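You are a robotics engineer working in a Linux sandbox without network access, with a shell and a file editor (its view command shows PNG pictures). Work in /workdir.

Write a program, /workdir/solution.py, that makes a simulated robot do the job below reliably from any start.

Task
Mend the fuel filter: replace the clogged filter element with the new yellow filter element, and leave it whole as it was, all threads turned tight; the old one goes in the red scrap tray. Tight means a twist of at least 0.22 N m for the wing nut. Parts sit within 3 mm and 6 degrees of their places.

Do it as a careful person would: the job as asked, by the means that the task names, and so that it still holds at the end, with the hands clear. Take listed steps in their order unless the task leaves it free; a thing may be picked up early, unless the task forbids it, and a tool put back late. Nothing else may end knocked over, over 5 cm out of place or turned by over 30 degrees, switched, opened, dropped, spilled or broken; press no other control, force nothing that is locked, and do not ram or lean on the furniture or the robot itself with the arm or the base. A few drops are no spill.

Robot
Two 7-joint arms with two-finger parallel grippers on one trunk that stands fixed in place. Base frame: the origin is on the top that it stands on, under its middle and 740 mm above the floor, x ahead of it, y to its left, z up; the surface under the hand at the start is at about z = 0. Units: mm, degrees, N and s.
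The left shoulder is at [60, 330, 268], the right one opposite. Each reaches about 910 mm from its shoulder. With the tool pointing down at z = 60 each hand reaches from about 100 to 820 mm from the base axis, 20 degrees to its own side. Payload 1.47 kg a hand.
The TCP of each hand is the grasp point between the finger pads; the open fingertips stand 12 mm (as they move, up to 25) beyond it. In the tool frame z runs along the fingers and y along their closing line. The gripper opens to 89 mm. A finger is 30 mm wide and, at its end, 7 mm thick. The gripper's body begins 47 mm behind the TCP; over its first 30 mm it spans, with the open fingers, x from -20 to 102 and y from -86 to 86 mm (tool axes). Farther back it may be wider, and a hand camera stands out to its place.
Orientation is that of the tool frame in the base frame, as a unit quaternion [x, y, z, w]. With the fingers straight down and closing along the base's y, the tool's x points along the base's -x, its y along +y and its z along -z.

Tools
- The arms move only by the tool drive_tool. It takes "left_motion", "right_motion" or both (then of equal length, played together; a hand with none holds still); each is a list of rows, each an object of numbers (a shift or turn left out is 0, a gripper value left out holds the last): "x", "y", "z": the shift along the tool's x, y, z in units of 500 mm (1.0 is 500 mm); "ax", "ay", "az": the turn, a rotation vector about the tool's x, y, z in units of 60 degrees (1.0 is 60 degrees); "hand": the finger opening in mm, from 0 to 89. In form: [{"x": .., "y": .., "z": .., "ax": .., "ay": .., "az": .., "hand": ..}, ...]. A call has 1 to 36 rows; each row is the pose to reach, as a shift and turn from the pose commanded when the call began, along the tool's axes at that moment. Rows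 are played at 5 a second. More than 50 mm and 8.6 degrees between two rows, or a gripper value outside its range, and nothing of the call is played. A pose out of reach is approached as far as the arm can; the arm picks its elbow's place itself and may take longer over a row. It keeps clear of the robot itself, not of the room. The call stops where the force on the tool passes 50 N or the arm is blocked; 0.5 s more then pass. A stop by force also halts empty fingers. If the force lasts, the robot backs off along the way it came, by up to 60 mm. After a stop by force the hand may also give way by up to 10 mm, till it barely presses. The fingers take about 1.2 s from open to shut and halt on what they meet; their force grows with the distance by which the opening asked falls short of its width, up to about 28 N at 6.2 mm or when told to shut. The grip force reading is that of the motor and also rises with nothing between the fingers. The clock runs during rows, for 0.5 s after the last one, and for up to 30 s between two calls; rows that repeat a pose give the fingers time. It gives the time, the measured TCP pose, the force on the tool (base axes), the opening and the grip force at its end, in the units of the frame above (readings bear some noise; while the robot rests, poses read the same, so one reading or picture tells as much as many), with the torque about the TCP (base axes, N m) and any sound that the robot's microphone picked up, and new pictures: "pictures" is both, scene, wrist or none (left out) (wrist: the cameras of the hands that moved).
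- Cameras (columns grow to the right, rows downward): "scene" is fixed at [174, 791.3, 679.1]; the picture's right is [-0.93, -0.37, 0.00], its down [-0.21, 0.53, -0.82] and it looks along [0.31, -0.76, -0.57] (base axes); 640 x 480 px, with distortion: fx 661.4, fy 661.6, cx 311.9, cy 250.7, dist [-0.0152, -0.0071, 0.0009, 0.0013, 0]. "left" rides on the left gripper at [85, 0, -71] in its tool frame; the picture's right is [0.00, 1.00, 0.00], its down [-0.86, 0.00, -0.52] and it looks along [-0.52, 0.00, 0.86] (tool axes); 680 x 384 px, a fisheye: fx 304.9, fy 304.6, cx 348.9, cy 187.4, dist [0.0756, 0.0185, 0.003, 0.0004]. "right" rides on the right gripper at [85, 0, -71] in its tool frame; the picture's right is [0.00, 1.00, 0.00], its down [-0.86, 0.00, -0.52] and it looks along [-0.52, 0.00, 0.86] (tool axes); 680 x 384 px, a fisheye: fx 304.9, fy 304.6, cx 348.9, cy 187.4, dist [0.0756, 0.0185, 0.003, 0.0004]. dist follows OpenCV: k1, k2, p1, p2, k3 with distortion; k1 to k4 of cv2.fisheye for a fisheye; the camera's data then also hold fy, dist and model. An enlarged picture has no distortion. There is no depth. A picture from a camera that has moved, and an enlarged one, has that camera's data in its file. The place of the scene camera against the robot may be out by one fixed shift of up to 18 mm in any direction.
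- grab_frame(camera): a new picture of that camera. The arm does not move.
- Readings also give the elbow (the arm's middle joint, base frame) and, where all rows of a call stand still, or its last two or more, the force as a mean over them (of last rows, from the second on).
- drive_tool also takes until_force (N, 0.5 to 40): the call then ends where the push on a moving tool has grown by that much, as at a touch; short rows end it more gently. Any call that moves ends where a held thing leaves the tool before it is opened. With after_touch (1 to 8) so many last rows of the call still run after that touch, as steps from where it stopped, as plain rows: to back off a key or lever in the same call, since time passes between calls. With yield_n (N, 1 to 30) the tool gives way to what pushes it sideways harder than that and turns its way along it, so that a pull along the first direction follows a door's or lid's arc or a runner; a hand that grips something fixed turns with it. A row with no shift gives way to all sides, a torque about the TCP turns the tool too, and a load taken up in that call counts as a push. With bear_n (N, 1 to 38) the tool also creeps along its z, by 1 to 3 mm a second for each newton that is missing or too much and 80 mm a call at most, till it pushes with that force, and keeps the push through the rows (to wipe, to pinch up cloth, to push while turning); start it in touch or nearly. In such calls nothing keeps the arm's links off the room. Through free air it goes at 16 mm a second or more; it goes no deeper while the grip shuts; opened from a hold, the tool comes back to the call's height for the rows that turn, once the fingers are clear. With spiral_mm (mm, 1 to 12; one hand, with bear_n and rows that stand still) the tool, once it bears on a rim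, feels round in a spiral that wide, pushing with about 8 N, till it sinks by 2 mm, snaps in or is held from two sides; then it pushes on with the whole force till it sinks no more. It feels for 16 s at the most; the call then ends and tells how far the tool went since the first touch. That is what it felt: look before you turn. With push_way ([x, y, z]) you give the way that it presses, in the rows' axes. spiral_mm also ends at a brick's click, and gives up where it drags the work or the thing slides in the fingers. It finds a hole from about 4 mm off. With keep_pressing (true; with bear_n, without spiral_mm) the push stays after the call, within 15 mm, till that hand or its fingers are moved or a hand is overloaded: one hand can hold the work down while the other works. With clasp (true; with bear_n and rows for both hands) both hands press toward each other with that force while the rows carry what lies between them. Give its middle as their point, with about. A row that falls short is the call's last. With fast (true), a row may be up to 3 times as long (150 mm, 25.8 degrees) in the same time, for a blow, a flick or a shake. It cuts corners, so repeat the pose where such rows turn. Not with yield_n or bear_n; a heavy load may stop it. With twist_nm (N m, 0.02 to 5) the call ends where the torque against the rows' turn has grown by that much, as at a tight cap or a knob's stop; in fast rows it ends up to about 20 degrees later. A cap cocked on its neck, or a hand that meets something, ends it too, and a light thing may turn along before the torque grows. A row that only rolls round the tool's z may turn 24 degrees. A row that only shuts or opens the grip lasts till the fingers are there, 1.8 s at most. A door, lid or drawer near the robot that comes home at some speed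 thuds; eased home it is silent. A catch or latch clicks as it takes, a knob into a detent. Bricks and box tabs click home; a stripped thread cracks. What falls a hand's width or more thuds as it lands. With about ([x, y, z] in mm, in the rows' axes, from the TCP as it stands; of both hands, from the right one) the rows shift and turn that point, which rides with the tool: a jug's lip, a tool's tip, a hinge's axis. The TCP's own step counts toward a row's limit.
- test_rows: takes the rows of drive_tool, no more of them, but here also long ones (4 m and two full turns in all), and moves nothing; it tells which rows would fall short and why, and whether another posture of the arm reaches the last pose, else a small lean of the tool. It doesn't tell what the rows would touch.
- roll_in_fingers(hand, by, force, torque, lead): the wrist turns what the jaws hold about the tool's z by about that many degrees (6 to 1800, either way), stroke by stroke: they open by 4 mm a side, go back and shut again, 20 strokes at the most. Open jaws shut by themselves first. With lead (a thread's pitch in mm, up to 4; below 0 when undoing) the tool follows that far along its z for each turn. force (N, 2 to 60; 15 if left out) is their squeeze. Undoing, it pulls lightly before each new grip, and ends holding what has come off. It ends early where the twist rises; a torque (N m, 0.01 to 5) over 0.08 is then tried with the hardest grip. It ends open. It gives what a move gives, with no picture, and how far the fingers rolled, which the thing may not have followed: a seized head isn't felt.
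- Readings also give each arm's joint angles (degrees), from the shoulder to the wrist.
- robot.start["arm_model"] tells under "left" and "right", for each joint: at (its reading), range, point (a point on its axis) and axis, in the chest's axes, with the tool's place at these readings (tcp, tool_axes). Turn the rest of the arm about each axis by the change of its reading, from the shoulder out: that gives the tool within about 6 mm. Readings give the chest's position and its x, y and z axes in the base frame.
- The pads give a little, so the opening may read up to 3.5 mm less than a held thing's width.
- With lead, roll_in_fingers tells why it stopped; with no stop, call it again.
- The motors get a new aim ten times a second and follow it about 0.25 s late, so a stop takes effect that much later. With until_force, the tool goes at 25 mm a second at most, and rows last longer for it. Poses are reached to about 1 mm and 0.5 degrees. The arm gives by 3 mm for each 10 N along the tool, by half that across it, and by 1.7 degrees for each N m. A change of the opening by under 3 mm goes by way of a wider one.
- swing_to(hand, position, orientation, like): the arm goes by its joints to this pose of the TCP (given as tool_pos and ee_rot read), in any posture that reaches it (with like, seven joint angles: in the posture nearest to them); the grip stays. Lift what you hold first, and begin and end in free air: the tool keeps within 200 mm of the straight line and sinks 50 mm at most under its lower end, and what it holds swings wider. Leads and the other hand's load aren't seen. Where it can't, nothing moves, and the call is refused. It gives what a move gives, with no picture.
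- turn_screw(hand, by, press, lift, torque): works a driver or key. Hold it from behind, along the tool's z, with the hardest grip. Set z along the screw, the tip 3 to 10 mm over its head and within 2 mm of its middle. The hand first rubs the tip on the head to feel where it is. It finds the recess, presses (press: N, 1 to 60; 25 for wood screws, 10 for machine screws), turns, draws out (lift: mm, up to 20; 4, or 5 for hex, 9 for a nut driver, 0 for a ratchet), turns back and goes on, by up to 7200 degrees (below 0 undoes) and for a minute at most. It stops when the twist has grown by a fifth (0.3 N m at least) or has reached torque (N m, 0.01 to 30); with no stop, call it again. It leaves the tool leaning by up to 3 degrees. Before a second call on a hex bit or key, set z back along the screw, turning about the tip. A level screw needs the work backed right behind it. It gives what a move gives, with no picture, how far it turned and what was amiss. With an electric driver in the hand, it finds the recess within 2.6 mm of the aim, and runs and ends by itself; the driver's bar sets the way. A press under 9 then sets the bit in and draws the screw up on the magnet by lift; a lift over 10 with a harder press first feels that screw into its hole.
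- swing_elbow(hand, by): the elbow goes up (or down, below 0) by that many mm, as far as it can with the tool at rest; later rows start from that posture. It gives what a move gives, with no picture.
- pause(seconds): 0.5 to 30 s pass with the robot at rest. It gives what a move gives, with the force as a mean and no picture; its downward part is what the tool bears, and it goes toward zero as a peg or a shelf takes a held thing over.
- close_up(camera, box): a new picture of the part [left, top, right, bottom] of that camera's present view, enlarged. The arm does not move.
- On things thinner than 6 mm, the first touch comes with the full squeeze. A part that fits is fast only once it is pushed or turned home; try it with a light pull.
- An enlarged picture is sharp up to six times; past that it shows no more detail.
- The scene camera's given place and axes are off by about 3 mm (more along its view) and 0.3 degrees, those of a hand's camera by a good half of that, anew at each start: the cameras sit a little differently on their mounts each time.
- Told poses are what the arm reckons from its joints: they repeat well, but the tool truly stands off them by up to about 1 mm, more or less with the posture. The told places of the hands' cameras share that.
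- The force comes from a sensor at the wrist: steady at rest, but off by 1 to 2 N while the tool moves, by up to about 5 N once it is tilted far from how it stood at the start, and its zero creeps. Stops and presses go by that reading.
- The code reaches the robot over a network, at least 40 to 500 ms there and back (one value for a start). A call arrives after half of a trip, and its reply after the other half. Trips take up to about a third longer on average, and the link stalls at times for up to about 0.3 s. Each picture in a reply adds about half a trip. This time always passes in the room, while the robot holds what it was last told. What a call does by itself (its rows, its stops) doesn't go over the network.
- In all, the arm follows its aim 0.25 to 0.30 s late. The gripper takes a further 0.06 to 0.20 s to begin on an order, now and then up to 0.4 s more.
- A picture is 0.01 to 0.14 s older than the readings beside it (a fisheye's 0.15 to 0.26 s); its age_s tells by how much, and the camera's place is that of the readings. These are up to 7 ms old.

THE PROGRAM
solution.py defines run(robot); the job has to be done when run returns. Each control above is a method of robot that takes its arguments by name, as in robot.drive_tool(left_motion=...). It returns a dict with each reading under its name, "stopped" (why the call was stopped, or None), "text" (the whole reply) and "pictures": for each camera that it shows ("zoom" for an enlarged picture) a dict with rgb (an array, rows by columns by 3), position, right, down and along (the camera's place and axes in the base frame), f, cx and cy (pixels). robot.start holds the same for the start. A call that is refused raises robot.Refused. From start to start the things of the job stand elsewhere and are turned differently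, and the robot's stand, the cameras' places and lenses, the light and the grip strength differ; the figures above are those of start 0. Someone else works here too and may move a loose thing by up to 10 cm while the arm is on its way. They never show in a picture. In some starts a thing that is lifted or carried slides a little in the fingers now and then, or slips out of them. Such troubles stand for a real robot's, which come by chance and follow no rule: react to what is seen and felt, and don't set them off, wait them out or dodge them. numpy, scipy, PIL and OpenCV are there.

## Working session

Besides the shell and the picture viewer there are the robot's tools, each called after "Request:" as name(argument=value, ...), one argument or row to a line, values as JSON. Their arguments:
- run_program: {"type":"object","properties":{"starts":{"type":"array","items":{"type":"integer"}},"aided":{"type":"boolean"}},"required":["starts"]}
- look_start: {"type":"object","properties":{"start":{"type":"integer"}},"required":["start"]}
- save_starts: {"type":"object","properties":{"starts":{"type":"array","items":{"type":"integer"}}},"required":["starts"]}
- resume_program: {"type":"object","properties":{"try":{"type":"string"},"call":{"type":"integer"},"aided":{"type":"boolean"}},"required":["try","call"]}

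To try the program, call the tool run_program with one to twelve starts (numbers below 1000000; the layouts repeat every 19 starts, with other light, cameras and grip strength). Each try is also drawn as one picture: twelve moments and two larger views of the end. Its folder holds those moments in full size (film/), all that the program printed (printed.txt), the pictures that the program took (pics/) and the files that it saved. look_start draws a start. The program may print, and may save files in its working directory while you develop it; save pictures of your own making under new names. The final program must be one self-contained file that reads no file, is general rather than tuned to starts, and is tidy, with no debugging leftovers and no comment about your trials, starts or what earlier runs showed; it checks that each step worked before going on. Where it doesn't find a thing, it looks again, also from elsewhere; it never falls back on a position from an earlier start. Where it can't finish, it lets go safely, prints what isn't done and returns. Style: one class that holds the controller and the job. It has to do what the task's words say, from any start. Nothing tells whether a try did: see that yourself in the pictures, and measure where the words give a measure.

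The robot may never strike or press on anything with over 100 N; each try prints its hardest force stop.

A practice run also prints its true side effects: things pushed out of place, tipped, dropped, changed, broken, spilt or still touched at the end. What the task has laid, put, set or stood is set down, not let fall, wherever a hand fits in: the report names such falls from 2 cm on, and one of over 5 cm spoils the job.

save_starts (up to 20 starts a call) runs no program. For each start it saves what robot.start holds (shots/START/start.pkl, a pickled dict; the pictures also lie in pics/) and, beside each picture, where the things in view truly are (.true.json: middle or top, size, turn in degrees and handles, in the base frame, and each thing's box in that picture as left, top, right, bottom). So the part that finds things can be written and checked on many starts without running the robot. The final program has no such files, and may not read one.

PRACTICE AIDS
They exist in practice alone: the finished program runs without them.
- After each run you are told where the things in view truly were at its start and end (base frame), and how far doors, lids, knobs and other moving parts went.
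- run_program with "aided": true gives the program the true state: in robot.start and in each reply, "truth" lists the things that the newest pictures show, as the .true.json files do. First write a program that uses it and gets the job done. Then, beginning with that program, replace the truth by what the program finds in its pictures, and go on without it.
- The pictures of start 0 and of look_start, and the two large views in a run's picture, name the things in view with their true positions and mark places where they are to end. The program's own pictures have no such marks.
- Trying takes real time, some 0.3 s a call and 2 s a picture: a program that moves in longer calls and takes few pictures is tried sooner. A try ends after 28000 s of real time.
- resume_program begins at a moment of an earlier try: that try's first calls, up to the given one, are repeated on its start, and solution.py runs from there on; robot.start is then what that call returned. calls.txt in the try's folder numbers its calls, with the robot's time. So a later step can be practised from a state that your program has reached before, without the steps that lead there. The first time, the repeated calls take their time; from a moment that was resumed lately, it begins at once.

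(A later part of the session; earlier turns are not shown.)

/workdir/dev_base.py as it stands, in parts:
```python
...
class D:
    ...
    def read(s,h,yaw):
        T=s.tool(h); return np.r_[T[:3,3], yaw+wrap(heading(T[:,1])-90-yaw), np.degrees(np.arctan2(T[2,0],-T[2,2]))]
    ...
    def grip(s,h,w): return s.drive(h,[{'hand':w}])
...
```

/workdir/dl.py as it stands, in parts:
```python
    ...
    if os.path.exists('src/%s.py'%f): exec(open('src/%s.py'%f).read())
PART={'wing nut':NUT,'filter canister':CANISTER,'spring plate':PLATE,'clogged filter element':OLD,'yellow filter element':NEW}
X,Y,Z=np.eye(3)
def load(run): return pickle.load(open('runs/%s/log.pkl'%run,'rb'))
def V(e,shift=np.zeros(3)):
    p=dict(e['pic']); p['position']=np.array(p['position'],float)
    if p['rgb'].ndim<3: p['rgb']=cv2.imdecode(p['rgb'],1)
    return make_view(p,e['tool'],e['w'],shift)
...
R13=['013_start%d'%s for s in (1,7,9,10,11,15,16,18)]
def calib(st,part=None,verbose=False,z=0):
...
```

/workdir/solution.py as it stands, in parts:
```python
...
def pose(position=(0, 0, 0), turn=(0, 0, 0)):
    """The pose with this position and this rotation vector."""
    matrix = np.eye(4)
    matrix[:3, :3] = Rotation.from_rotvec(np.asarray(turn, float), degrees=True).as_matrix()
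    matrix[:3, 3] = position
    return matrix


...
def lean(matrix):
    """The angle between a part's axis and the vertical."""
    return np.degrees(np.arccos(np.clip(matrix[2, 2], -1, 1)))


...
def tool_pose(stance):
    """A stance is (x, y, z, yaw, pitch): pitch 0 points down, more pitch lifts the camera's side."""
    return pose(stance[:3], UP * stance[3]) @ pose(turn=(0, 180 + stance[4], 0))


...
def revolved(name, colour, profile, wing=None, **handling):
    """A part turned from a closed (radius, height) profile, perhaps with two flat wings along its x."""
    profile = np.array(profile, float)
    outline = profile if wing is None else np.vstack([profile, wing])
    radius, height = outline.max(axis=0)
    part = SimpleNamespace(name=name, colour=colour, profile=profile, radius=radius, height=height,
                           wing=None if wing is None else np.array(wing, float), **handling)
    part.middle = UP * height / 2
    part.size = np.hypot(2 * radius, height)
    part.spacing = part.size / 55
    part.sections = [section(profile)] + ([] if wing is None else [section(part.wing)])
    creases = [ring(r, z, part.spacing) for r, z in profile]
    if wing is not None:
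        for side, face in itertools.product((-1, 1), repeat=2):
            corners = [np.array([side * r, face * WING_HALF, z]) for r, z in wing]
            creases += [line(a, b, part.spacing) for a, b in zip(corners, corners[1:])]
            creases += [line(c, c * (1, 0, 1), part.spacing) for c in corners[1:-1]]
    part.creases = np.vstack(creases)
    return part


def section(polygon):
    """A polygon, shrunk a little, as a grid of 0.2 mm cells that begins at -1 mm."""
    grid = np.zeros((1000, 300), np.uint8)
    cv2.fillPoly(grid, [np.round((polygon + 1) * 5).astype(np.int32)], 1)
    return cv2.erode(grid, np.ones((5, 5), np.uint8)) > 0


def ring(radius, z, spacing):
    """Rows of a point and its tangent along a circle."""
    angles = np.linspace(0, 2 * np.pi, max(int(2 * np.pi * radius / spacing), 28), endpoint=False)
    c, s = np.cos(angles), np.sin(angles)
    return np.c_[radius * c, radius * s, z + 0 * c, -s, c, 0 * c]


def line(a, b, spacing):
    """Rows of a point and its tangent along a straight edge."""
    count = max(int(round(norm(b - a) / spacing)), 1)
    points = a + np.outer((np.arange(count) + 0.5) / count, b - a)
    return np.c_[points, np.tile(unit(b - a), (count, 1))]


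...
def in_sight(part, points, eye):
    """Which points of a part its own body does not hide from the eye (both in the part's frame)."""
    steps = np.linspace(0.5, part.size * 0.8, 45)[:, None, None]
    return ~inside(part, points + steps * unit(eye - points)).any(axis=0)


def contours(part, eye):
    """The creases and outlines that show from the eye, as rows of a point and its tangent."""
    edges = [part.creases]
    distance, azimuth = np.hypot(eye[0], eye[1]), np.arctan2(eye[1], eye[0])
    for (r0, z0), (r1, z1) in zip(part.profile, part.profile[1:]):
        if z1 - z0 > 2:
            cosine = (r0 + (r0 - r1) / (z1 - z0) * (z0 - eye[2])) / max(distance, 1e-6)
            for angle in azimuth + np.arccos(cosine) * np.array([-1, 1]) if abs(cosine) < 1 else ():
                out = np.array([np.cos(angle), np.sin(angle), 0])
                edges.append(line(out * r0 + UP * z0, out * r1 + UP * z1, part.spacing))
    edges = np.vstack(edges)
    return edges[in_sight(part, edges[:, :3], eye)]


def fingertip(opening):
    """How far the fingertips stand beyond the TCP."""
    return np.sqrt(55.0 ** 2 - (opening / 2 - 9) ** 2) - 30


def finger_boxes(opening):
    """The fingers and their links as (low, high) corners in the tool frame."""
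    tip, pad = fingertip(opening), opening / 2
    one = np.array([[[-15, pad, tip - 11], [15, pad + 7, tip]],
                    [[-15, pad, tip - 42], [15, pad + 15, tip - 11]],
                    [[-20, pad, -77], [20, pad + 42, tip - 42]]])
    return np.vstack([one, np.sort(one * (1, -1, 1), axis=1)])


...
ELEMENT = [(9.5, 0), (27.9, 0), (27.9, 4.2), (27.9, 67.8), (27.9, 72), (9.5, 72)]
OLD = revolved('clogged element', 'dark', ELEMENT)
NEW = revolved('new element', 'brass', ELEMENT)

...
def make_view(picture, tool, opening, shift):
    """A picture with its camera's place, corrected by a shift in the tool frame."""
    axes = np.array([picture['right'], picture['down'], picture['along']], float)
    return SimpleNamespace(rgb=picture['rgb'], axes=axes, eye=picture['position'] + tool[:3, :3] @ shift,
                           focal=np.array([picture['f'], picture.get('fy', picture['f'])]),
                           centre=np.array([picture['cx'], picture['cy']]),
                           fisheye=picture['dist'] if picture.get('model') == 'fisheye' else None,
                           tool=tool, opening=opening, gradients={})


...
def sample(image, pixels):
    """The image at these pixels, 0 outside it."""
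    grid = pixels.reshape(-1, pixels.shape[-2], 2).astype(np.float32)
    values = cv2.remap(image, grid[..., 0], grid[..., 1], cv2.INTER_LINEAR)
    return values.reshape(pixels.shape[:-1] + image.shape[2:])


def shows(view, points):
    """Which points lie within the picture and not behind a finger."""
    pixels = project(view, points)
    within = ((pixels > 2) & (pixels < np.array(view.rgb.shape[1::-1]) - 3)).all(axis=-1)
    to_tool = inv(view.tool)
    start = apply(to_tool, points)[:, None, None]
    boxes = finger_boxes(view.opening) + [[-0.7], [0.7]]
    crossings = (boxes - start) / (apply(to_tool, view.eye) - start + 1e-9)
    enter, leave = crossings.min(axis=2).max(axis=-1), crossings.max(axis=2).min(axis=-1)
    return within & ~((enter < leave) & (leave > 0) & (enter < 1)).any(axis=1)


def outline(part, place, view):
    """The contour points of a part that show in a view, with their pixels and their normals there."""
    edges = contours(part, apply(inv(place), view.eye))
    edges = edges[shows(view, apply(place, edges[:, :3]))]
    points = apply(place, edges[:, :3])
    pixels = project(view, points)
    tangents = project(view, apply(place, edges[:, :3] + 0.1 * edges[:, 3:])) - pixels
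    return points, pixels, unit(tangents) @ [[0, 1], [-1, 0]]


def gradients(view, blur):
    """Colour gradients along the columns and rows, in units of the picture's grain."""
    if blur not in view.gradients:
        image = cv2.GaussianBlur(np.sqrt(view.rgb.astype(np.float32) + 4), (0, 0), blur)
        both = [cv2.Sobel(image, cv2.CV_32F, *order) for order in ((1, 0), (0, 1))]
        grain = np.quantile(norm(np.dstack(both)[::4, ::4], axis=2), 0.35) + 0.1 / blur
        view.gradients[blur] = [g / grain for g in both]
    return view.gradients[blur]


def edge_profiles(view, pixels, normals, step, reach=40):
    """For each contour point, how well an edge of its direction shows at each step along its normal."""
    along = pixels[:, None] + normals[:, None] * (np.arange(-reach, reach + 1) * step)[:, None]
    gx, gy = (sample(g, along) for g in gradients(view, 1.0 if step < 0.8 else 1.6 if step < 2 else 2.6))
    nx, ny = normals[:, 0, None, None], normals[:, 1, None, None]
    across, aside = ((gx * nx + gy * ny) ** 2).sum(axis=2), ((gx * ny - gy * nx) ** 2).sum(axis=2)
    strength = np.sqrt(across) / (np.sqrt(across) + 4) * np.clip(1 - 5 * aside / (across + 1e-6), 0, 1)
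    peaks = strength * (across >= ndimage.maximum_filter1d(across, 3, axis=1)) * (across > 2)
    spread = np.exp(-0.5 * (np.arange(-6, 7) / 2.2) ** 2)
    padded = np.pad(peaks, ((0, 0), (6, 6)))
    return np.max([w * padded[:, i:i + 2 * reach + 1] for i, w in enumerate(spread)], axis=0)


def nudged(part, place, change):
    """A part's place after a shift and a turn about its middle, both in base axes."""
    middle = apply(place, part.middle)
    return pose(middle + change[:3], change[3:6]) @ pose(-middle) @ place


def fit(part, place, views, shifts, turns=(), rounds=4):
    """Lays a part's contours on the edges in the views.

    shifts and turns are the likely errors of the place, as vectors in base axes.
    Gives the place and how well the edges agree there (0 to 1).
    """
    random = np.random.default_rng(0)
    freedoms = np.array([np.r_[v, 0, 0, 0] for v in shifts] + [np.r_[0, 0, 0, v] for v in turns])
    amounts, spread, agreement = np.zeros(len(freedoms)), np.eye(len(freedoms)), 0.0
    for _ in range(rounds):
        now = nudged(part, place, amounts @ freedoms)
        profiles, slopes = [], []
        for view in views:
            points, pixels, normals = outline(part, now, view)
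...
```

View /workdir/view/a.jpg

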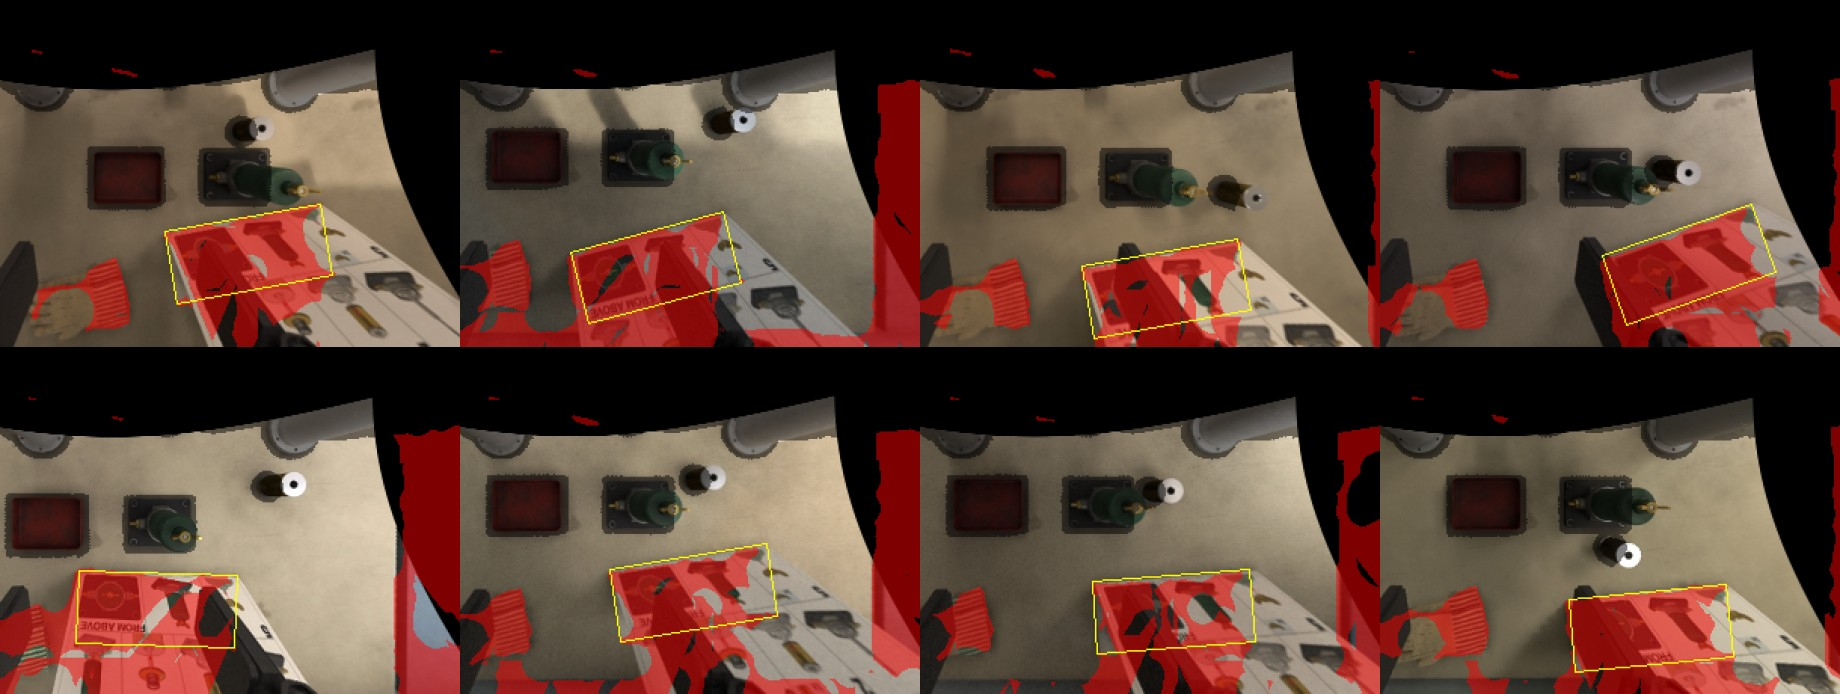

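```bash
cd /workdir && cat > src/a_geom.py <<'E'
"""Mends the fuel filter: takes it apart, swaps the element and puts it together again.

The hand cameras find each part by its colour and measure it by laying its contours on the edges in
enlarged pictures. Every part is looked at before it is gripped, in the fingers and after it is let
go; one that has moved or fallen is searched for, stood up if need be and fetched again.
Units are mm, degrees and N; poses are 4 x 4 matrices in the base frame.
"""
import itertools
from types import SimpleNamespace

import cv2
import numpy as np
from numpy.linalg import inv, norm
from scipy import ndimage
from scipy.spatial import cKDTree
from scipy.spatial.transform import Rotation

X, Y, UP = np.eye(3)


# ---------------------------------------------------------------- poses

def pose(position=(0, 0, 0), turn=(0, 0, 0)):
    """The pose with this position and this rotation vector."""
    matrix = np.eye(4)
    matrix[:3, :3] = Rotation.from_rotvec(np.array(turn, float), degrees=True).as_matrix()
    matrix[:3, 3] = position
    return matrix


def turn_of(matrix):
    return Rotation.from_matrix(matrix[:3, :3]).as_rotvec(degrees=True)


def apply(matrix, points):
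    return np.asarray(points, float) @ matrix[:3, :3].T + matrix[:3, 3]


def unit(vectors):
    return vectors / np.maximum(norm(vectors, axis=-1, keepdims=True), 1e-9)


def heading(vector):
    return np.degrees(np.arctan2(vector[1], vector[0]))


def lean(place):
    """The angle between a part's axis and the vertical."""
    return np.degrees(np.arccos(np.clip(place[2, 2], -1, 1)))


def wrap(angle):
    return (angle + 180) % 360 - 180


def tool_pose(stance):
    """A stance is (x, y, z, yaw, pitch): pitch 0 points down, more pitch lifts the camera's side."""
    return pose(stance[:3], UP * stance[3]) @ pose(turn=Y * (180 + stance[4]))


def raised(stance, by):
    return np.add(stance, (0, 0, by, 0, 0))


def between(start, goal, shift, turn):
    """Stances from after the start up to the goal, at most this shift and turn apart."""
    change = np.subtract(goal, start)
    count = max(1, int(np.ceil(max(norm(change[:3]) / shift, norm(change[3:]) / turn))))
    return list(np.linspace(start, goal, count + 1)[1:])


def upright_pitch(grip):
    """The tool's pitch at which a part with this pose in the tool frame stands upright."""
    return wrap(np.degrees(np.arctan2(grip[0, 2], -grip[2, 2])) - 70) + 70


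# ---------------------------------------------------------------- shapes

def revolved(name, colour, profile, painted, wing=None, **handling):
    """A part turned from a closed (radius, height) profile, perhaps with two flat wings along its x.

    painted is the span of heights over which it has its colour.
    """
    profile = np.array(profile, float)
    radius, height = np.vstack([profile, wing or profile]).max(axis=0)
    size = np.hypot(2 * radius, height)
    part = SimpleNamespace(name=name, colour=colour, profile=profile, wing=wing, radius=radius, height=height,
                           size=size, middle=UP * height / 2, sections=[section(profile)],
                           box=np.array([[[-radius, -radius, 0], [radius, radius, height]]]), **handling)
    creases = [ring(r, z, size / 55) for r, z in profile]
    skin = [ring(r, z, size / 24)[:, :3] for a, b in zip(profile, profile[1:])
            for r, z in np.linspace(a, b, int(norm(b - a) * 24 / size) + 2)]
    if wing:
        part.sections.append(section(np.array(wing)))
        face = np.argwhere(part.sections[1][::10, ::10]) * 2.0 - 1
        for side, y in itertools.product((-1, 1), (-WING_HALF, WING_HALF)):
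            corners = [np.array([side * r, y, z]) for r, z in wing]
            creases += [line(a, b, size / 55) for a, b in zip(corners, corners[1:])]
            creases += [line(c, c * (1, 0, 1), size / 55) for c in corners[1:-1]]
            skin += [np.c_[side * face[:, 1], np.full(len(face), y), face[:, 0]], corners]
    part.creases, part.skin = np.vstack(creases), np.vstack(skin)
    part.paint = part.skin[(part.skin[:, 2] >= painted[0]) & (part.skin[:, 2] <= painted[1])]
    return part


def section(polygon):
    """A polygon, shrunk a little, as a grid of 0.2 mm cells that begins at -1 mm."""
    grid = np.zeros((1000, 300), np.uint8)
    cv2.fillPoly(grid, [np.round((polygon + 1) * 5).astype(np.int32)], 1)
    return cv2.erode(grid, np.ones((5, 5), np.uint8)) > 0


def ring(radius, z, spacing):
    """Rows of a point and its tangent along a circle."""
    angles = np.linspace(0, 2 * np.pi, max(int(2 * np.pi * radius / spacing), 28), endpoint=False)
    cos, sin = np.cos(angles), np.sin(angles)
    return np.c_[radius * cos, radius * sin, z + 0 * cos, -sin, cos, 0 * cos]


def line(a, b, spacing):
    """Rows of a point and its tangent along a straight edge."""
    count = max(int(round(norm(b - a) / spacing)), 1)
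    points = a + np.outer((np.arange(count) + 0.5) / count, b - a)
    return np.c_[points, np.tile(unit(b - a), (count, 1))]


def block(low, high, spacing=7):
    """Points that fill a box."""
    return np.array(list(itertools.product(*(np.linspace(a, b, int(np.ceil((b - a) / spacing)) + 1)
                                             for a, b in zip(low, high)))))


def column(radius, low, high, spacing=7):
    """Points on the wall of an upright cylinder."""
    return np.vstack([ring(radius, z, spacing)[:, :3] for z in np.linspace(low, high, int((high - low) / spacing) + 2)])


def inside(part, points):
    def cells(r, z):
        return np.clip((z + 1) * 5 + 0.5, 0, 999).astype(int), np.clip((r + 1) * 5 + 0.5, 0, 299).astype(int)

    x, y, z = np.moveaxis(points, -1, 0)
    hit = part.sections[0][cells(np.hypot(x, y), z)]
    if part.wing:
        hit |= part.sections[1][cells(abs(x), z)] & (abs(y) < WING_HALF - 0.3)
    return hit


def in_sight(part, points, eye):
    """Which points of a part its own body does not hide from the eye (both in the part's frame)."""
    steps = np.linspace(0.5, part.size * 0.8, 45)[:, None, None]
    return ~inside(part, points + steps * unit(eye - points)).any(axis=0)


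def contours(part, eye):
    """The creases and outlines that show from the eye, as rows of a point and its tangent."""
    edges = [part.creases]
    for (r0, z0), (r1, z1) in zip(part.profile, part.profile[1:]):
        if z1 - z0 <= 2:
            continue
        cosine = (r0 + (r0 - r1) / (z1 - z0) * (z0 - eye[2])) / max(norm(eye[:2]), 1e-6)
        for side in (-1, 1) if abs(cosine) < 1 else ():
            angle = np.arctan2(eye[1], eye[0]) + side * np.arccos(cosine)
            out = np.array([np.cos(angle), np.sin(angle), 0])
            edges.append(line(out * r0 + UP * z0, out * r1 + UP * z1, part.size / 55))
    edges = np.vstack(edges)
    return edges[in_sight(part, edges[:, :3], eye)]


def lowest(part, place):
    return apply(place, part.skin)[:, 2].min()


def fingertip(opening):
    """How far the fingertips stand beyond the TCP."""
    return np.sqrt(55.0 ** 2 - (opening / 2 - 9) ** 2) - 30


def finger_boxes(opening):
    """The fingers and their links as (low, high) corners in the tool frame."""
    tip, pad = fingertip(opening), opening / 2
    one = np.array([[[-15, pad, tip - 11], [15, pad + 7, tip]],
                    [[-15, pad, tip - 42], [15, pad + 15, tip - 11]],
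                    [[-20, pad, -77], [20, pad + 42, tip - 42]]])
    return np.vstack([one, np.sort(one * (1, -1, 1), axis=1)])


def hand_boxes(opening):
    """The fingers, the palm, the gripper's body, the camera and the room that the wrist needs."""
    return np.vstack([finger_boxes(opening), [[[-22, -55, -77], [24, 55, -47]], [[-34, -62, -195], [34, 62, -77]],
                                              [[30, -16, -135], [108, 16, -64]], [[-120, -120, -310], [120, 120, -195]]]])


def gap(frame, boxes, cloud):
    """The least distance from boxes in a frame to a cloud of points; below 0 where they reach the table."""
    middles, halves = boxes.mean(axis=1), (boxes[:, 1] - boxes[:, 0]) / 2
    bottom = (apply(frame, middles)[:, 2] - halves @ abs(frame[2, :3])).min()
    if bottom < 0:
        return -np.inf
    near = cloud[(cloud[:, 2] > bottom - 40) & (abs(cloud[:, :2] - frame[:2, 3]).max(axis=1) < 350)]
    beyond = abs(apply(inv(frame), near)[:, None] - middles) - halves
    return (norm(np.maximum(beyond, 0), axis=2) + np.minimum(beyond.max(axis=2), 0)).min(initial=40)


# A grip is (height of the contact on the part's axis, fingertips' reach beyond it, width between the pads).
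# top_grip is the one to fit a part with, side_grip the one to stand it up with; seat is the height of its foot.
WING_HALF = 2.2
NUT = revolved('wing nut', 'brass', [(4.5, 0), (9.4, 0), (9.4, 12.2), (4.5, 12.2)], (0, 22),
               wing=[(9.2, 1.2), (18, 4.7), (24.8, 12.2), (24, 20.2), (18, 21.3), (9.2, 12.2)],
               top_grip=(6, 4, 19), side_grip=(14, 6, 49), seat=174, reversible=False)
CANISTER = revolved('canister', 'green', [(33, 0), (36, 0), (36, 93.4), (35, 96.8), (32, 100.4), (14, 102), (14, 115),
                                          (13, 116), (4.5, 116), (4.5, 100)], (0, 116),
                    top_grip=(80, 10, 72), side_grip=(72, 12, 72), seat=50, reversible=False)
PLATE = revolved('spring plate', 'brass', [(4.8, 0), (20.7, 0), (20.7, 2.5), (9.8, 2.5), (9.8, 16.3), (8.2, 16.3),
                                           (4.8, 2.5)], (0, 2.5),
                 top_grip=(10, 5, 20), side_grip=(1.2, 7, 41.5), seat=130, reversible=False)
OLD, NEW = (revolved(name, colour, [(9.5, 0), (27.9, 0), (27.9, 4.2), (27.9, 67.8), (27.9, 72), (9.5, 72)], (4, 68),
                     top_grip=(62, 9, 56), side_grip=(50, 14, 56), seat=58, reversible=True)
            for name, colour in (('clogged element', 'dark'), ('new element', 'brass')))
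PARTS = (NUT, CANISTER, PLATE, OLD, NEW)

STUD_TOP, NUT_TIGHT, THREAD_PITCH = 177, 166, 1.25
BASE_HALF, BASE_TOP = np.array([80, 61]), 10
BASE_PLATE = block((*-BASE_HALF, BASE_TOP), (*BASE_HALF, BASE_TOP))
FITTINGS = np.vstack([block((54, -11, 18), (83, 11, 39)), block((-83, -11, 18), (-54, 11, 39))])
FILTER_BODY = np.vstack([BASE_PLATE, FITTINGS, block((-56, -15, 14), (56, 15, 44)), column(42, 12, 58),
                         column(7, 58, 126), column(4, 126, STUD_TOP)]
                        + [column(8, 12, 18) + (x, y, 0) for x in (-68, 68) for y in (-50, 50)])
TRAY_HALF, TRAY_FLOOR, TRAY_TOP = np.array([85, 65]), 4, 35
TRAY_BLOCK = block((*-TRAY_HALF, 7), (*TRAY_HALF, TRAY_TOP))
TRAY_WALLS = TRAY_BLOCK[(abs(TRAY_BLOCK[:, :2]) > TRAY_HALF - 8).any(axis=1)]
POSTS = np.vstack([np.vstack([column(64, 0, 12, 12), column(50, 12, 320, 12)]) + foot
                   for foot in ((0, 0, 0), (60, 330, 0), (60, -330, 0))])


# ---------------------------------------------------------------- measuring in pictures

def make_view(picture, tool, opening, shift):
    """A picture with its camera's place, corrected by a shift in the tool frame."""
    return SimpleNamespace(rgb=picture['rgb'], eye=picture['position'] + tool[:3, :3] @ shift,
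                           axes=np.array([picture['right'], picture['down'], picture['along']], float),
                           focal=np.array([picture['f'], picture.get('fy', picture['f'])]),
                           centre=np.array([picture['cx'], picture['cy']]),
                           fisheye=picture['dist'] if picture.get('model') == 'fisheye' else None,
                           tool=tool, opening=opening, gradients={}, colours=None)


def project(view, points):
    local = (points - view.eye) @ view.axes.T
    if view.fisheye is None:
        return local[..., :2] / np.maximum(local[..., 2:], 1) * view.focal + view.centre
    off_axis = np.hypot(local[..., :1], local[..., 1:2]) + 1e-9
    angle = np.minimum(np.arctan2(off_axis, local[..., 2:]), 1.6)
    bent = angle * np.polyval([*view.fisheye[3::-1], 1], angle ** 2)
    return local[..., :2] / off_axis * bent * view.focal + view.centre


def sample(image, pixels):
    """The image at these pixels, 0 outside it."""
    grid = pixels.reshape(-1, pixels.shape[-2], 2).astype(np.float32)
    values = cv2.remap(image, grid[..., 0], grid[..., 1], cv2.INTER_LINEAR)
    return values.reshape(pixels.shape[:-1] + image.shape[2:])


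def shows(view, points):
    """Which points lie within the picture and not behind a finger."""
    pixels = project(view, points)
    within = ((pixels > 2) & (pixels < np.array(view.rgb.shape[1::-1]) - 3)).all(axis=-1)
    start = apply(inv(view.tool), points)[:, None, None]
    boxes = finger_boxes(view.opening) + [[-0.7], [0.7]]
    crossings = (boxes - start) / (apply(inv(view.tool), view.eye) - start + 1e-9)
    enter, leave = crossings.min(axis=2).max(axis=-1), crossings.max(axis=2).min(axis=-1)
    return within & ~((enter < leave) & (leave > 0) & (enter < 1)).any(axis=1)


def outline(part, place, view):
    """The contour points of a part that show in a view, with their pixels and their normals there."""
    edges = contours(part, apply(inv(place), view.eye))
    edges = edges[shows(view, apply(place, edges[:, :3]))]
    points = apply(place, edges[:, :3])
    pixels = project(view, points)
    tangents = project(view, apply(place, edges[:, :3] + 0.1 * edges[:, 3:])) - pixels
    return points, pixels, unit(tangents) @ [[0, 1], [-1, 0]]


def gradients(view, blur):
    """Colour gradients along the columns and rows, in units of the picture's grain."""
    if blur not in view.gradients:
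        image = cv2.GaussianBlur(np.sqrt(view.rgb.astype(np.float32) + 4), (0, 0), blur)
        both = [cv2.Sobel(image, cv2.CV_32F, *order) for order in ((1, 0), (0, 1))]
        grain = np.quantile(norm(np.dstack(both)[::4, ::4], axis=2), 0.35) + 0.1 / blur
        view.gradients[blur] = [gradient / np.float32(grain) for gradient in both]
    return view.gradients[blur]


def edge_profiles(view, pixels, normals, step, reach=40):
    """For each contour point, how well an edge of its direction shows at each step along its normal."""
    along = pixels[:, None] + normals[:, None] * (np.arange(-reach, reach + 1) * step)[:, None]
    gx, gy = (sample(g, along) for g in gradients(view, 1.0 if step < 0.8 else 1.6 if step < 2 else 2.6))
    nx, ny = normals[:, 0, None, None], normals[:, 1, None, None]
    across, aside = ((gx * nx + gy * ny) ** 2).sum(axis=2), ((gx * ny - gy * nx) ** 2).sum(axis=2)
    strength = np.sqrt(across) / (np.sqrt(across) + 4) * np.clip(1 - 5 * aside / (across + 1e-6), 0, 1)
    peaks = strength * (across >= ndimage.maximum_filter1d(across, 3, axis=1)) * (across > 2)
    padded = np.pad(peaks, ((0, 0), (6, 6)))
    weights = np.exp(-0.5 * (np.arange(-6, 7) / 2.2) ** 2)
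    return np.max([weight * padded[:, i:i + 2 * reach + 1] for i, weight in enumerate(weights)], axis=0)


def nudged(part, place, change):
    """A part's place after a shift and a turn about its middle, both in base axes."""
    middle = apply(place, part.middle)
    return pose(middle + change[:3], change[3:]) @ pose(-middle) @ place


def fit(part, place, views, shifts, turns=(), rounds=4):
    """Lays a part's contours on the edges in the views.

    shifts and turns are the likely errors of the place, as vectors in base axes.
    Gives the place and how much better than by chance the edges agree there (0 to 1).
    """
    random = np.random.default_rng(0)
    freedoms = np.array([np.r_[v, 0, 0, 0] for v in shifts] + [np.r_[0, 0, 0, v] for v in turns])
    amounts, spread, agreement = np.zeros(len(freedoms)), np.eye(len(freedoms)), 0.0
    for _ in range(rounds):
        now = nudged(part, place, amounts @ freedoms)
        profiles, slopes = [], []
        for view in views:
            points, pixels, normals = outline(part, now, view)
            if len(points) < 30:
                return place, 0.0
            motions = [f[:3] + np.cross(np.radians(f[3:]), points - apply(now, part.middle)) for f in freedoms]
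            slope = 100 * np.array([((project(view, points + m / 100) - pixels) * normals).sum(axis=1) for m in motions])
            step = max(np.sqrt(((spread @ slope) ** 2).sum(axis=0).mean()) / 12, 0.6, view.focal[0] * 0.0003 * len(views))
            profiles.append(edge_profiles(view, pixels, normals, step))
            slopes.append(slope / step)
        profiles, slopes = np.vstack(profiles), np.hstack(slopes)
        chance = profiles.mean(axis=1, keepdims=True)
        table = ((profiles - chance) / (1 - chance)).astype(np.float32).ravel()
        middle = profiles.shape[1] // 2
        rows = np.arange(len(profiles)) * profiles.shape[1] + middle
        best, scatter = np.zeros(len(freedoms)), spread
        for count in (100 * len(freedoms) ** 2, 400, 300, 200, 200):
            trials = np.vstack([best, best + random.standard_normal((count, len(freedoms))) @ scatter])
            scores = table[rows + np.clip(np.rint(trials @ slopes), -middle, middle).astype(int)].mean(axis=1)
            order = np.argsort(0.002 * ((amounts + trials) ** 2).sum(axis=1) - scores)
            best, agreement = trials[order[0]], scores[order[0]]
            scatter = np.linalg.cholesky(np.cov(trials[order[:25]].T) + 0.001 * spread.T @ spread).T
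        amounts = amounts + best
        spread = np.linalg.cholesky(inv(slopes @ slopes.T / len(profiles) / 16 + inv(spread.T @ spread))).T
    return nudged(part, place, amounts @ freedoms), float(agreement)


def best_fit(part, places, views, shifts, turns=()):
    return max((fit(part, place, views, shifts, turns) for place in places), key=lambda result: result[1])


def own_turns(part, place, tilt, spin):
    """Likely turns of a part about its own axes; only the wings show a spin."""
    return [tilt * place[:3, 0], tilt * place[:3, 1]] + [spin * place[:3, 2]] * bool(part.wing)
E
cat > src/b_find.py <<'E'


# ---------------------------------------------------------------- finding things

CELL = 4.0
TABLE = np.dstack(np.meshgrid(np.arange(-160, 760, CELL), np.arange(-440, 780, CELL), [0.0], indexing='ij'))


def ramp(values, low, high):
    return np.clip((values - low) / (high - low), 0, 1)


def cell_of(point):
    return tuple(np.clip(np.rint((point[:2] - TABLE[0, 0, :2]) / CELL), 0, np.array(TABLE.shape[:2]) - 1).astype(int))


def distance_to(mask):
    return ndimage.distance_transform_edt(~mask) * CELL if mask.any() else np.full(mask.shape, np.inf)


def closed(mask, radius):
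    return distance_to(distance_to(mask) > radius) > radius - CELL


def from_above(view, image, z=0.0):
    """The image laid on the table's grid at height z."""
    return sample(image, project(view, TABLE + UP * z))


def cells_seen(view, hiding=(), z=0.0):
    """Which cells of the grid at height z the view shows, past the fingers and the hiding points."""
    seen = shows(view, TABLE.reshape(-1, 3) + UP * z).reshape(TABLE.shape[:2])
    return ndimage.binary_erosion(seen, iterations=2, border_value=1) & (from_above(view, covered(view, hiding, 12), z) == 0)


def covered(view, points, radius):
    """The pixels that these points cover, each taken as a ball."""
    mask = np.zeros(view.rgb.shape[:2], np.float32)
    points = np.reshape(points, (-1, 3))
    sizes = radius * view.focal[0] / norm(points - view.eye, axis=1)
    for pixel, size in zip(np.rint(project(view, points)), sizes):
        cv2.circle(mask, (int(pixel[0]), int(pixel[1])), int(size + 1), 1, -1)
    return mask


def table_tint(view):
    """The table's colour as this camera renders it."""
    near = cells_seen(view) & (norm(TABLE - view.eye * (1, 1, 0), axis=2) < 350)
    return np.median(from_above(view, view.rgb)[near], axis=0)


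def colour_maps(view, tint):
    """How much each pixel looks like each material (0 to 1), judged against the table's colour."""
    red, green, blue = np.moveaxis(np.log((cv2.GaussianBlur(view.rgb, (0, 0), 0.8) + 6.0) / (tint + 6)), -1, 0)
    redness, yellowness, light = red - green, (red + green) / 2 - blue, (red + green + blue) / 3
    plain = np.hypot(redness, yellowness) < 0.3
    shade = (np.quantile(light[plain], 0.7) if plain.any() else 0) - light
    maps = {'brass': ramp(yellowness, 0.15, 0.33) * ramp(yellowness - redness, 0.08, 0.25),
            'green': ramp(-redness, 0.1, 0.22) * ramp(yellowness, -0.45, -0.3),
            'red': ramp(redness, 0.3, 0.5)}
    maps['dark'] = ramp(shade, 0.7, 1.1) * (1 - np.max(list(maps.values()), axis=0))
    return {name: values.astype(np.float32) for name, values in maps.items()}


def bare_and_seen(view, known):
    """Which cells of the table the view shows bare, and which it shows at all past the known points."""
    light = np.log(cv2.GaussianBlur(view.rgb, (0, 0), 0.7).mean(axis=2) + 12).astype(np.float32)
    marks = abs(light - cv2.medianBlur(light, 5)) + 0.6 * abs(light - cv2.GaussianBlur(light, (0, 0), 2)) > 0.09
    marks |= np.max([view.colours[name] for name in ('brass', 'green', 'red')], axis=0) > 0.6
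    seen = cells_seen(view, known)
    return seen & ~closed((from_above(view, marks.astype(np.float32)) > 0.3) & seen, 45), seen


def clutter_heights(bare, seen):
    """Heights for all that is not bare table: each thing may rise steeply from its edge that faces the robot."""
    clutter = closed(ndimage.binary_opening(seen & ~bare, iterations=2), 50)
    heights = np.zeros(clutter.shape)
    for row in range(1, len(clutter)):
        heights[row] = np.clip(heights[row - 1] + 2.8 * CELL, 30, 270) * clutter[row]
    return heights


def shell(heights):
    """Points on the surface of a height map."""
    levels = np.arange(5, 275, 12)
    solid = heights[::3, ::3, None] > levels
    row, col, level = np.nonzero(solid & ~ndimage.binary_erosion(solid))
    return TABLE[3 * row, 3 * col] + np.outer(levels[level], UP)


def find_tray(view, hiding=()):
    """The pose of the red tray, or None where the view shows too little of it."""
    red = np.minimum(from_above(view, view.colours['red'], TRAY_FLOOR), from_above(view, view.colours['red'], TRAY_TOP))
    seen = cells_seen(view, hiding, TRAY_FLOOR) & cells_seen(view, hiding, TRAY_TOP)
    evidence = ((2 * red - 1) * seen).astype(np.float32)
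    offsets = (np.dstack(np.mgrid[-28:29, -28:29, :1]) * CELL).reshape(57, 57, 3)
    results = []
    for yaw in range(0, 180, 3):
        kernel = (abs(apply(pose(turn=-yaw * UP), offsets)[..., :2]) <= TRAY_HALF).all(axis=2)
        scores = cv2.filter2D(evidence, -1, (kernel / kernel.sum()).astype(np.float32), borderType=cv2.BORDER_CONSTANT)
        best = scores > scores.max() - 0.01
        results.append((scores.max(), pose(TABLE[best].mean(axis=0), yaw * UP)))
    score, place = max(results, key=lambda result: result[0])
    return place if score > 0.4 else None


def blobs(part, view, z, others=()):
    """Patches of about the part's size and colour at height z, other points aside: (strength, point)."""
    values = from_above(view, view.colours[part.colour] * (1 - covered(view, others, 4)), z) * cells_seen(view, z=z)
    width = part.size / 4.5 / CELL
    response = cv2.GaussianBlur(values, (0, 0), width) - cv2.GaussianBlur(values, (0, 0), 2.5 * width)
    peaks = (response == ndimage.maximum_filter(response, int(4 * width))) & (response > 0.04)
    return sorted(zip(response[peaks], TABLE[peaks] + UP * z), key=lambda blob: -blob[0])


def attitudes(part):
    """Rotations that spread over all the ways in which a part can lie."""
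    return [pose(turn=UP * azimuth) @ pose(turn=X * tilt) @ pose(turn=UP * spin)
            for tilt in range(0, 91 if part.reversible else 181, 18)
            for azimuth in np.linspace(0, 360, int(18 * np.sin(np.radians(tilt))) + 1, endpoint=False)
            for spin in (range(0, 180, 30 if tilt % 180 else 15) if part.wing else [0])]


def paint_in_sight(part, place, view):
    return apply(place, part.paint[in_sight(part, part.paint, apply(inv(place), view.eye))])


def matcher(part, view, centre):
    """A function that scores a part's attitude for each of many middles, by colour and coarse edges."""
    cell = view.focal[0] * part.size / 20 / norm(centre - view.eye)
    gx, gy = gradients(view, 1.6)
    power = (gx * gx + gy * gy).sum(axis=2) + 25
    layers = np.dstack([view.colours[part.colour], (gx * gx - gy * gy).sum(axis=2) / power, 2 * (gx * gy).sum(axis=2) / power])
    colour, *edges = cv2.split(cv2.resize(layers, None, fx=1 / cell, fy=1 / cell, interpolation=cv2.INTER_AREA))
    edges = [np.tanh(cv2.GaussianBlur(layer, (0, 0), 0.6) * cell / 3) for layer in edges]

    def correlate(layer, template):
        return cv2.filter2D(layer, -1, template.astype(np.float32), borderType=cv2.BORDER_CONSTANT)

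    def stamp(points, weights=None):
        cells = np.clip(np.rint((project(view, points) - project(view, centre)) / cell) + 14, 0, 28).astype(int)
        return np.bincount(cells[:, 1] * 29 + cells[:, 0], weights, 29 * 29).reshape(29, 29)

    around = correlate(colour, cv2.getStructuringElement(cv2.MORPH_ELLIPSE, (27, 27)))

    def score(place, middles):
        patch = stamp(paint_in_sight(part, place, view)) > 0
        overlap = 2 * correlate(colour, patch) / (patch.sum() + around + 20)
        points, _, normals = outline(part, place, view)
        doubled = (normals[:, 0] + 1j * normals[:, 1]) ** 2 / max(len(points), 1)
        lines = correlate(edges[0], stamp(points, doubled.real)) + correlate(edges[1], stamp(points, doubled.imag))
        return sample(overlap + lines, (project(view, middles) + 0.5) / cell - 0.5)

    return score


def recognise(part, views, centre):
    """The place of a part that lies in any way near the centre, or None."""
    steps = np.linspace(-0.6, 0.6, 19) * max(part.size, 65)
    middles = centre + np.array(list(itertools.product(steps, repeat=3)))
    matchers = [matcher(part, view, centre) for view in views]
    guesses = []
    for attitude in attitudes(part):
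        place = attitude @ pose(-part.middle)
        scores = np.mean([score(pose(centre) @ place, middles) for score in matchers], axis=0)
        scores[middles[:, 2] + lowest(part, place) < -7] = 0
        guesses.append((scores.max(), pose(middles[scores.argmax()]) @ place))
    tried, best, most = [], None, 0
    for _, guess in sorted(guesses, key=lambda guess: -guess[0])[:40]:
        axes = guess[:3, 2], guess[:3, 0] * bool(part.wing)
        if len(tried) == 10 or any(axes[0] @ a > 0.93 and norm(np.cross(axes[1], b)) < 0.35 for a, b in tried):
            continue
        tried.append(axes)
        place, agreement = fit(part, guess, views, np.eye(3) * part.size / 25, own_turns(part, guess, 10, 10), 5)
        evidence = (agreement - 0.12) * sum(len(outline(part, place, view)[0]) for view in views)
        if agreement > 0.2 and evidence > most and lowest(part, place) > -9 and has_colour(part, place, views):
            best, most = place, evidence
    if best is not None and part.reversible and lean(best) > 90:
        return best @ pose(UP * part.height, X * 180)
    return best


def has_colour(part, place, views):
    paints = [(view, paint_in_sight(part, place, view)) for view in views]
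    values = [sample(view.colours[part.colour], project(view, paint)) for view, paint in paints if len(paint)]
    return not values or np.concatenate(values).mean() > 0.3
E
cat > t4.py <<'E'
exec(open('dl.py').read())
ims=[]; rng=np.random.default_rng(0)
for r in R13:
    L=load(r); c=calib([e for e in L if e['tag']=='cal'])[1]; tint=table_tint(V([e for e in L if e['tag']=='survey'][1]))
    gs=[list(g) for k,g in itertools.groupby(L,key=lambda e:e['tag']) if k.startswith('fallen')]
    for g in gs:
        name=g[0]['tag'][7:]; part=PART[name]; o=g[-1]['truth'][name]; vs=[V(e,c) for e in g[:2]]
        for v in vs: v.colours=colour_maps(v,tint)
        c0=np.array(o['centre'])+rng.uniform(-12,12,3); print(r[9:],name[:9],o['tilt'],end=': ')
        for n in(1,2):
            P=recognise(part,vs[:n],c0)
            print(None if P is None else ((apply(P,part.middle)-o['centre']).round(1).tolist(),round(lean(P))),end=' ')
        # wrong part on the same pictures
        other={'wing nut':PLATE,'spring plate':NUT,'clogged filter element':NEW,'yellow filter element':OLD,'filter canister':OLD}[name]
        print('FALSE POSITIVE' if recognise(other,vs[:1],c0) is not None else '')
E
time python3 t4.py
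```

```text
1 wing nut 0: ([-1.8, -0.3, 2.2], 1) ([-0.8, -0.1, -1.3], 0) 
1 filter ca 90: ([-1.1, -2.5, 0.3], 90) ([-1.0, -2.4, -0.5], 90) 
1 spring pl 180: ([2.6, -0.4, -3.0], 164) ([-0.9, -0.2, 2.9], 178) FALSE POSITIVE
1 clogged f 90: ([-0.5, -1.5, -1.4], 90) ([-0.2, -1.2, -3.1], 90) 
1 yellow fi 90: ([-0.9, -0.9, -1.5], 90) ([-0.9, -0.7, -2.0], 90) 
7 wing nut 0: ([0.5, 0.3, -0.8], 1) ([-0.4, 0.4, -1.8], 0) 
7 filter ca 0: ([10.1, 5.1, 2.6], 22) ([-0.2, 0.5, 0.7], 0) 
7 spring pl 127: ([-0.1, -1.2, 0.4], 127) ([-0.4, -0.1, -1.0], 129) 
7 clogged f 91: ([-8.5, 17.4, 12.2], 49) ([-4.2, 3.0, 0.2], 90) 
9 wing nut 0: ([-0.2, -0.8, 0.6], 1) ([0.7, -0.7, -2.3], 0) 
9 spring pl 127: ([-0.6, 0.4, 1.6], 128) ([0.0, 0.4, -0.2], 128) FALSE POSITIVE
9 clogged f 90: ([0.3, -1.5, -0.9], 90) ([1.1, -2.1, -4.2], 87) 
10 wing nut 90: None None 
10 filter ca 90: ([0.0, -1.1, -0.6], 90) ([0.1, -1.0, -3.1], 90) 
10 spring pl 0: ([0.5, -0.2, -1.4], 3) ([0.1, 0.3, 0.3], 3) 
10 spring pl 0: ([0.3, 0.6, -0.4], 3) ([0.8, 0.7, -0.3], 3) 
10 spring pl 0: ([1.1, -0.6, -2.0], 149) ([0.0, 0.1, -0.6], 4) 
10 clogged f 0: ([0.8, -0.6, -0.3], 0) ([-0.9, 0.0, 0.9], 0) 
10 clogged f 90: ([0.5, -0.4, -0.6], 90) ([0.2, -0.1, -0.4], 90) 
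11 wing nut 0: ([-0.1, 0.4, -0.9], 1) ([-0.7, 0.4, 0.9], 1) 
11 filter ca 14: ([-0.8, 1.3, 0.8], 14) ([-1.0, 1.2, 1.0], 14) FALSE POSITIVE
15 wing nut 0: ([-3.1, -1.1, 7.1], 144) ([0.1, -1.2, -3.8], 0) FALSE POSITIVE
15 filter ca 0: ([-1.0, 0.3, 1.2], 0) ([-0.3, 0.2, -0.0], 0) FALSE POSITIVE
15 spring pl 0: ([0.1, -0.0, -1.3], 1) ([0.2, 0.1, -1.5], 0) 
15 yellow fi 90: ([-0.9, -0.8, 0.5], 89) ([-0.7, -0.8, -0.8], 89) 
16 wing nut 0: ([1.6, 1.2, -0.9], 1) ([0.7, 1.0, 3.9], 1) 
16 wing nut 90: ([-1.4, 0.9, 5.6], 90) ([-0.1, 0.6, 2.0], 92) 
16 filter ca 0: ([0.9, 0.9, -0.6], 0) ([0.7, 0.1, 0.4], 1) FALSE POSITIVE
16 spring pl 0: ([-5.2, 2.5, 4.3], 166) ([0.4, 1.8, 1.3], 1) 
16 clogged f 90: ([13.8, -8.6, 4.4], 82) ([1.5, -0.6, -1.9], 90) 
16 yellow fi 0: ([1.5, -0.0, -3.0], 1) ([0.8, -0.3, -0.5], 1) 
18 wing nut 129: ([-0.2, -1.6, 1.6], 128) ([0.5, -1.2, -3.8], 126) 
18 filter ca 0: ([-0.4, -0.2, 0.5], 0) ([-0.4, -0.0, -0.3], 0) 
18 filter ca 142: ([-23.6, 6.3, 27.0], 156) ([-23.6, 6.3, 27.0], 156) 
18 spring pl 127: ([1.0, -1.1, -2.2], 127) ([0.7, -0.9, -1.9], 127) FALSE POSITIVE
18 yellow fi 90: ([0.9, -1.1, -2.1], 90) ([-0.1, -0.5, -2.0], 89) 
real	4m24.833s
user	6m6.449s
sys	0m1.504s
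```

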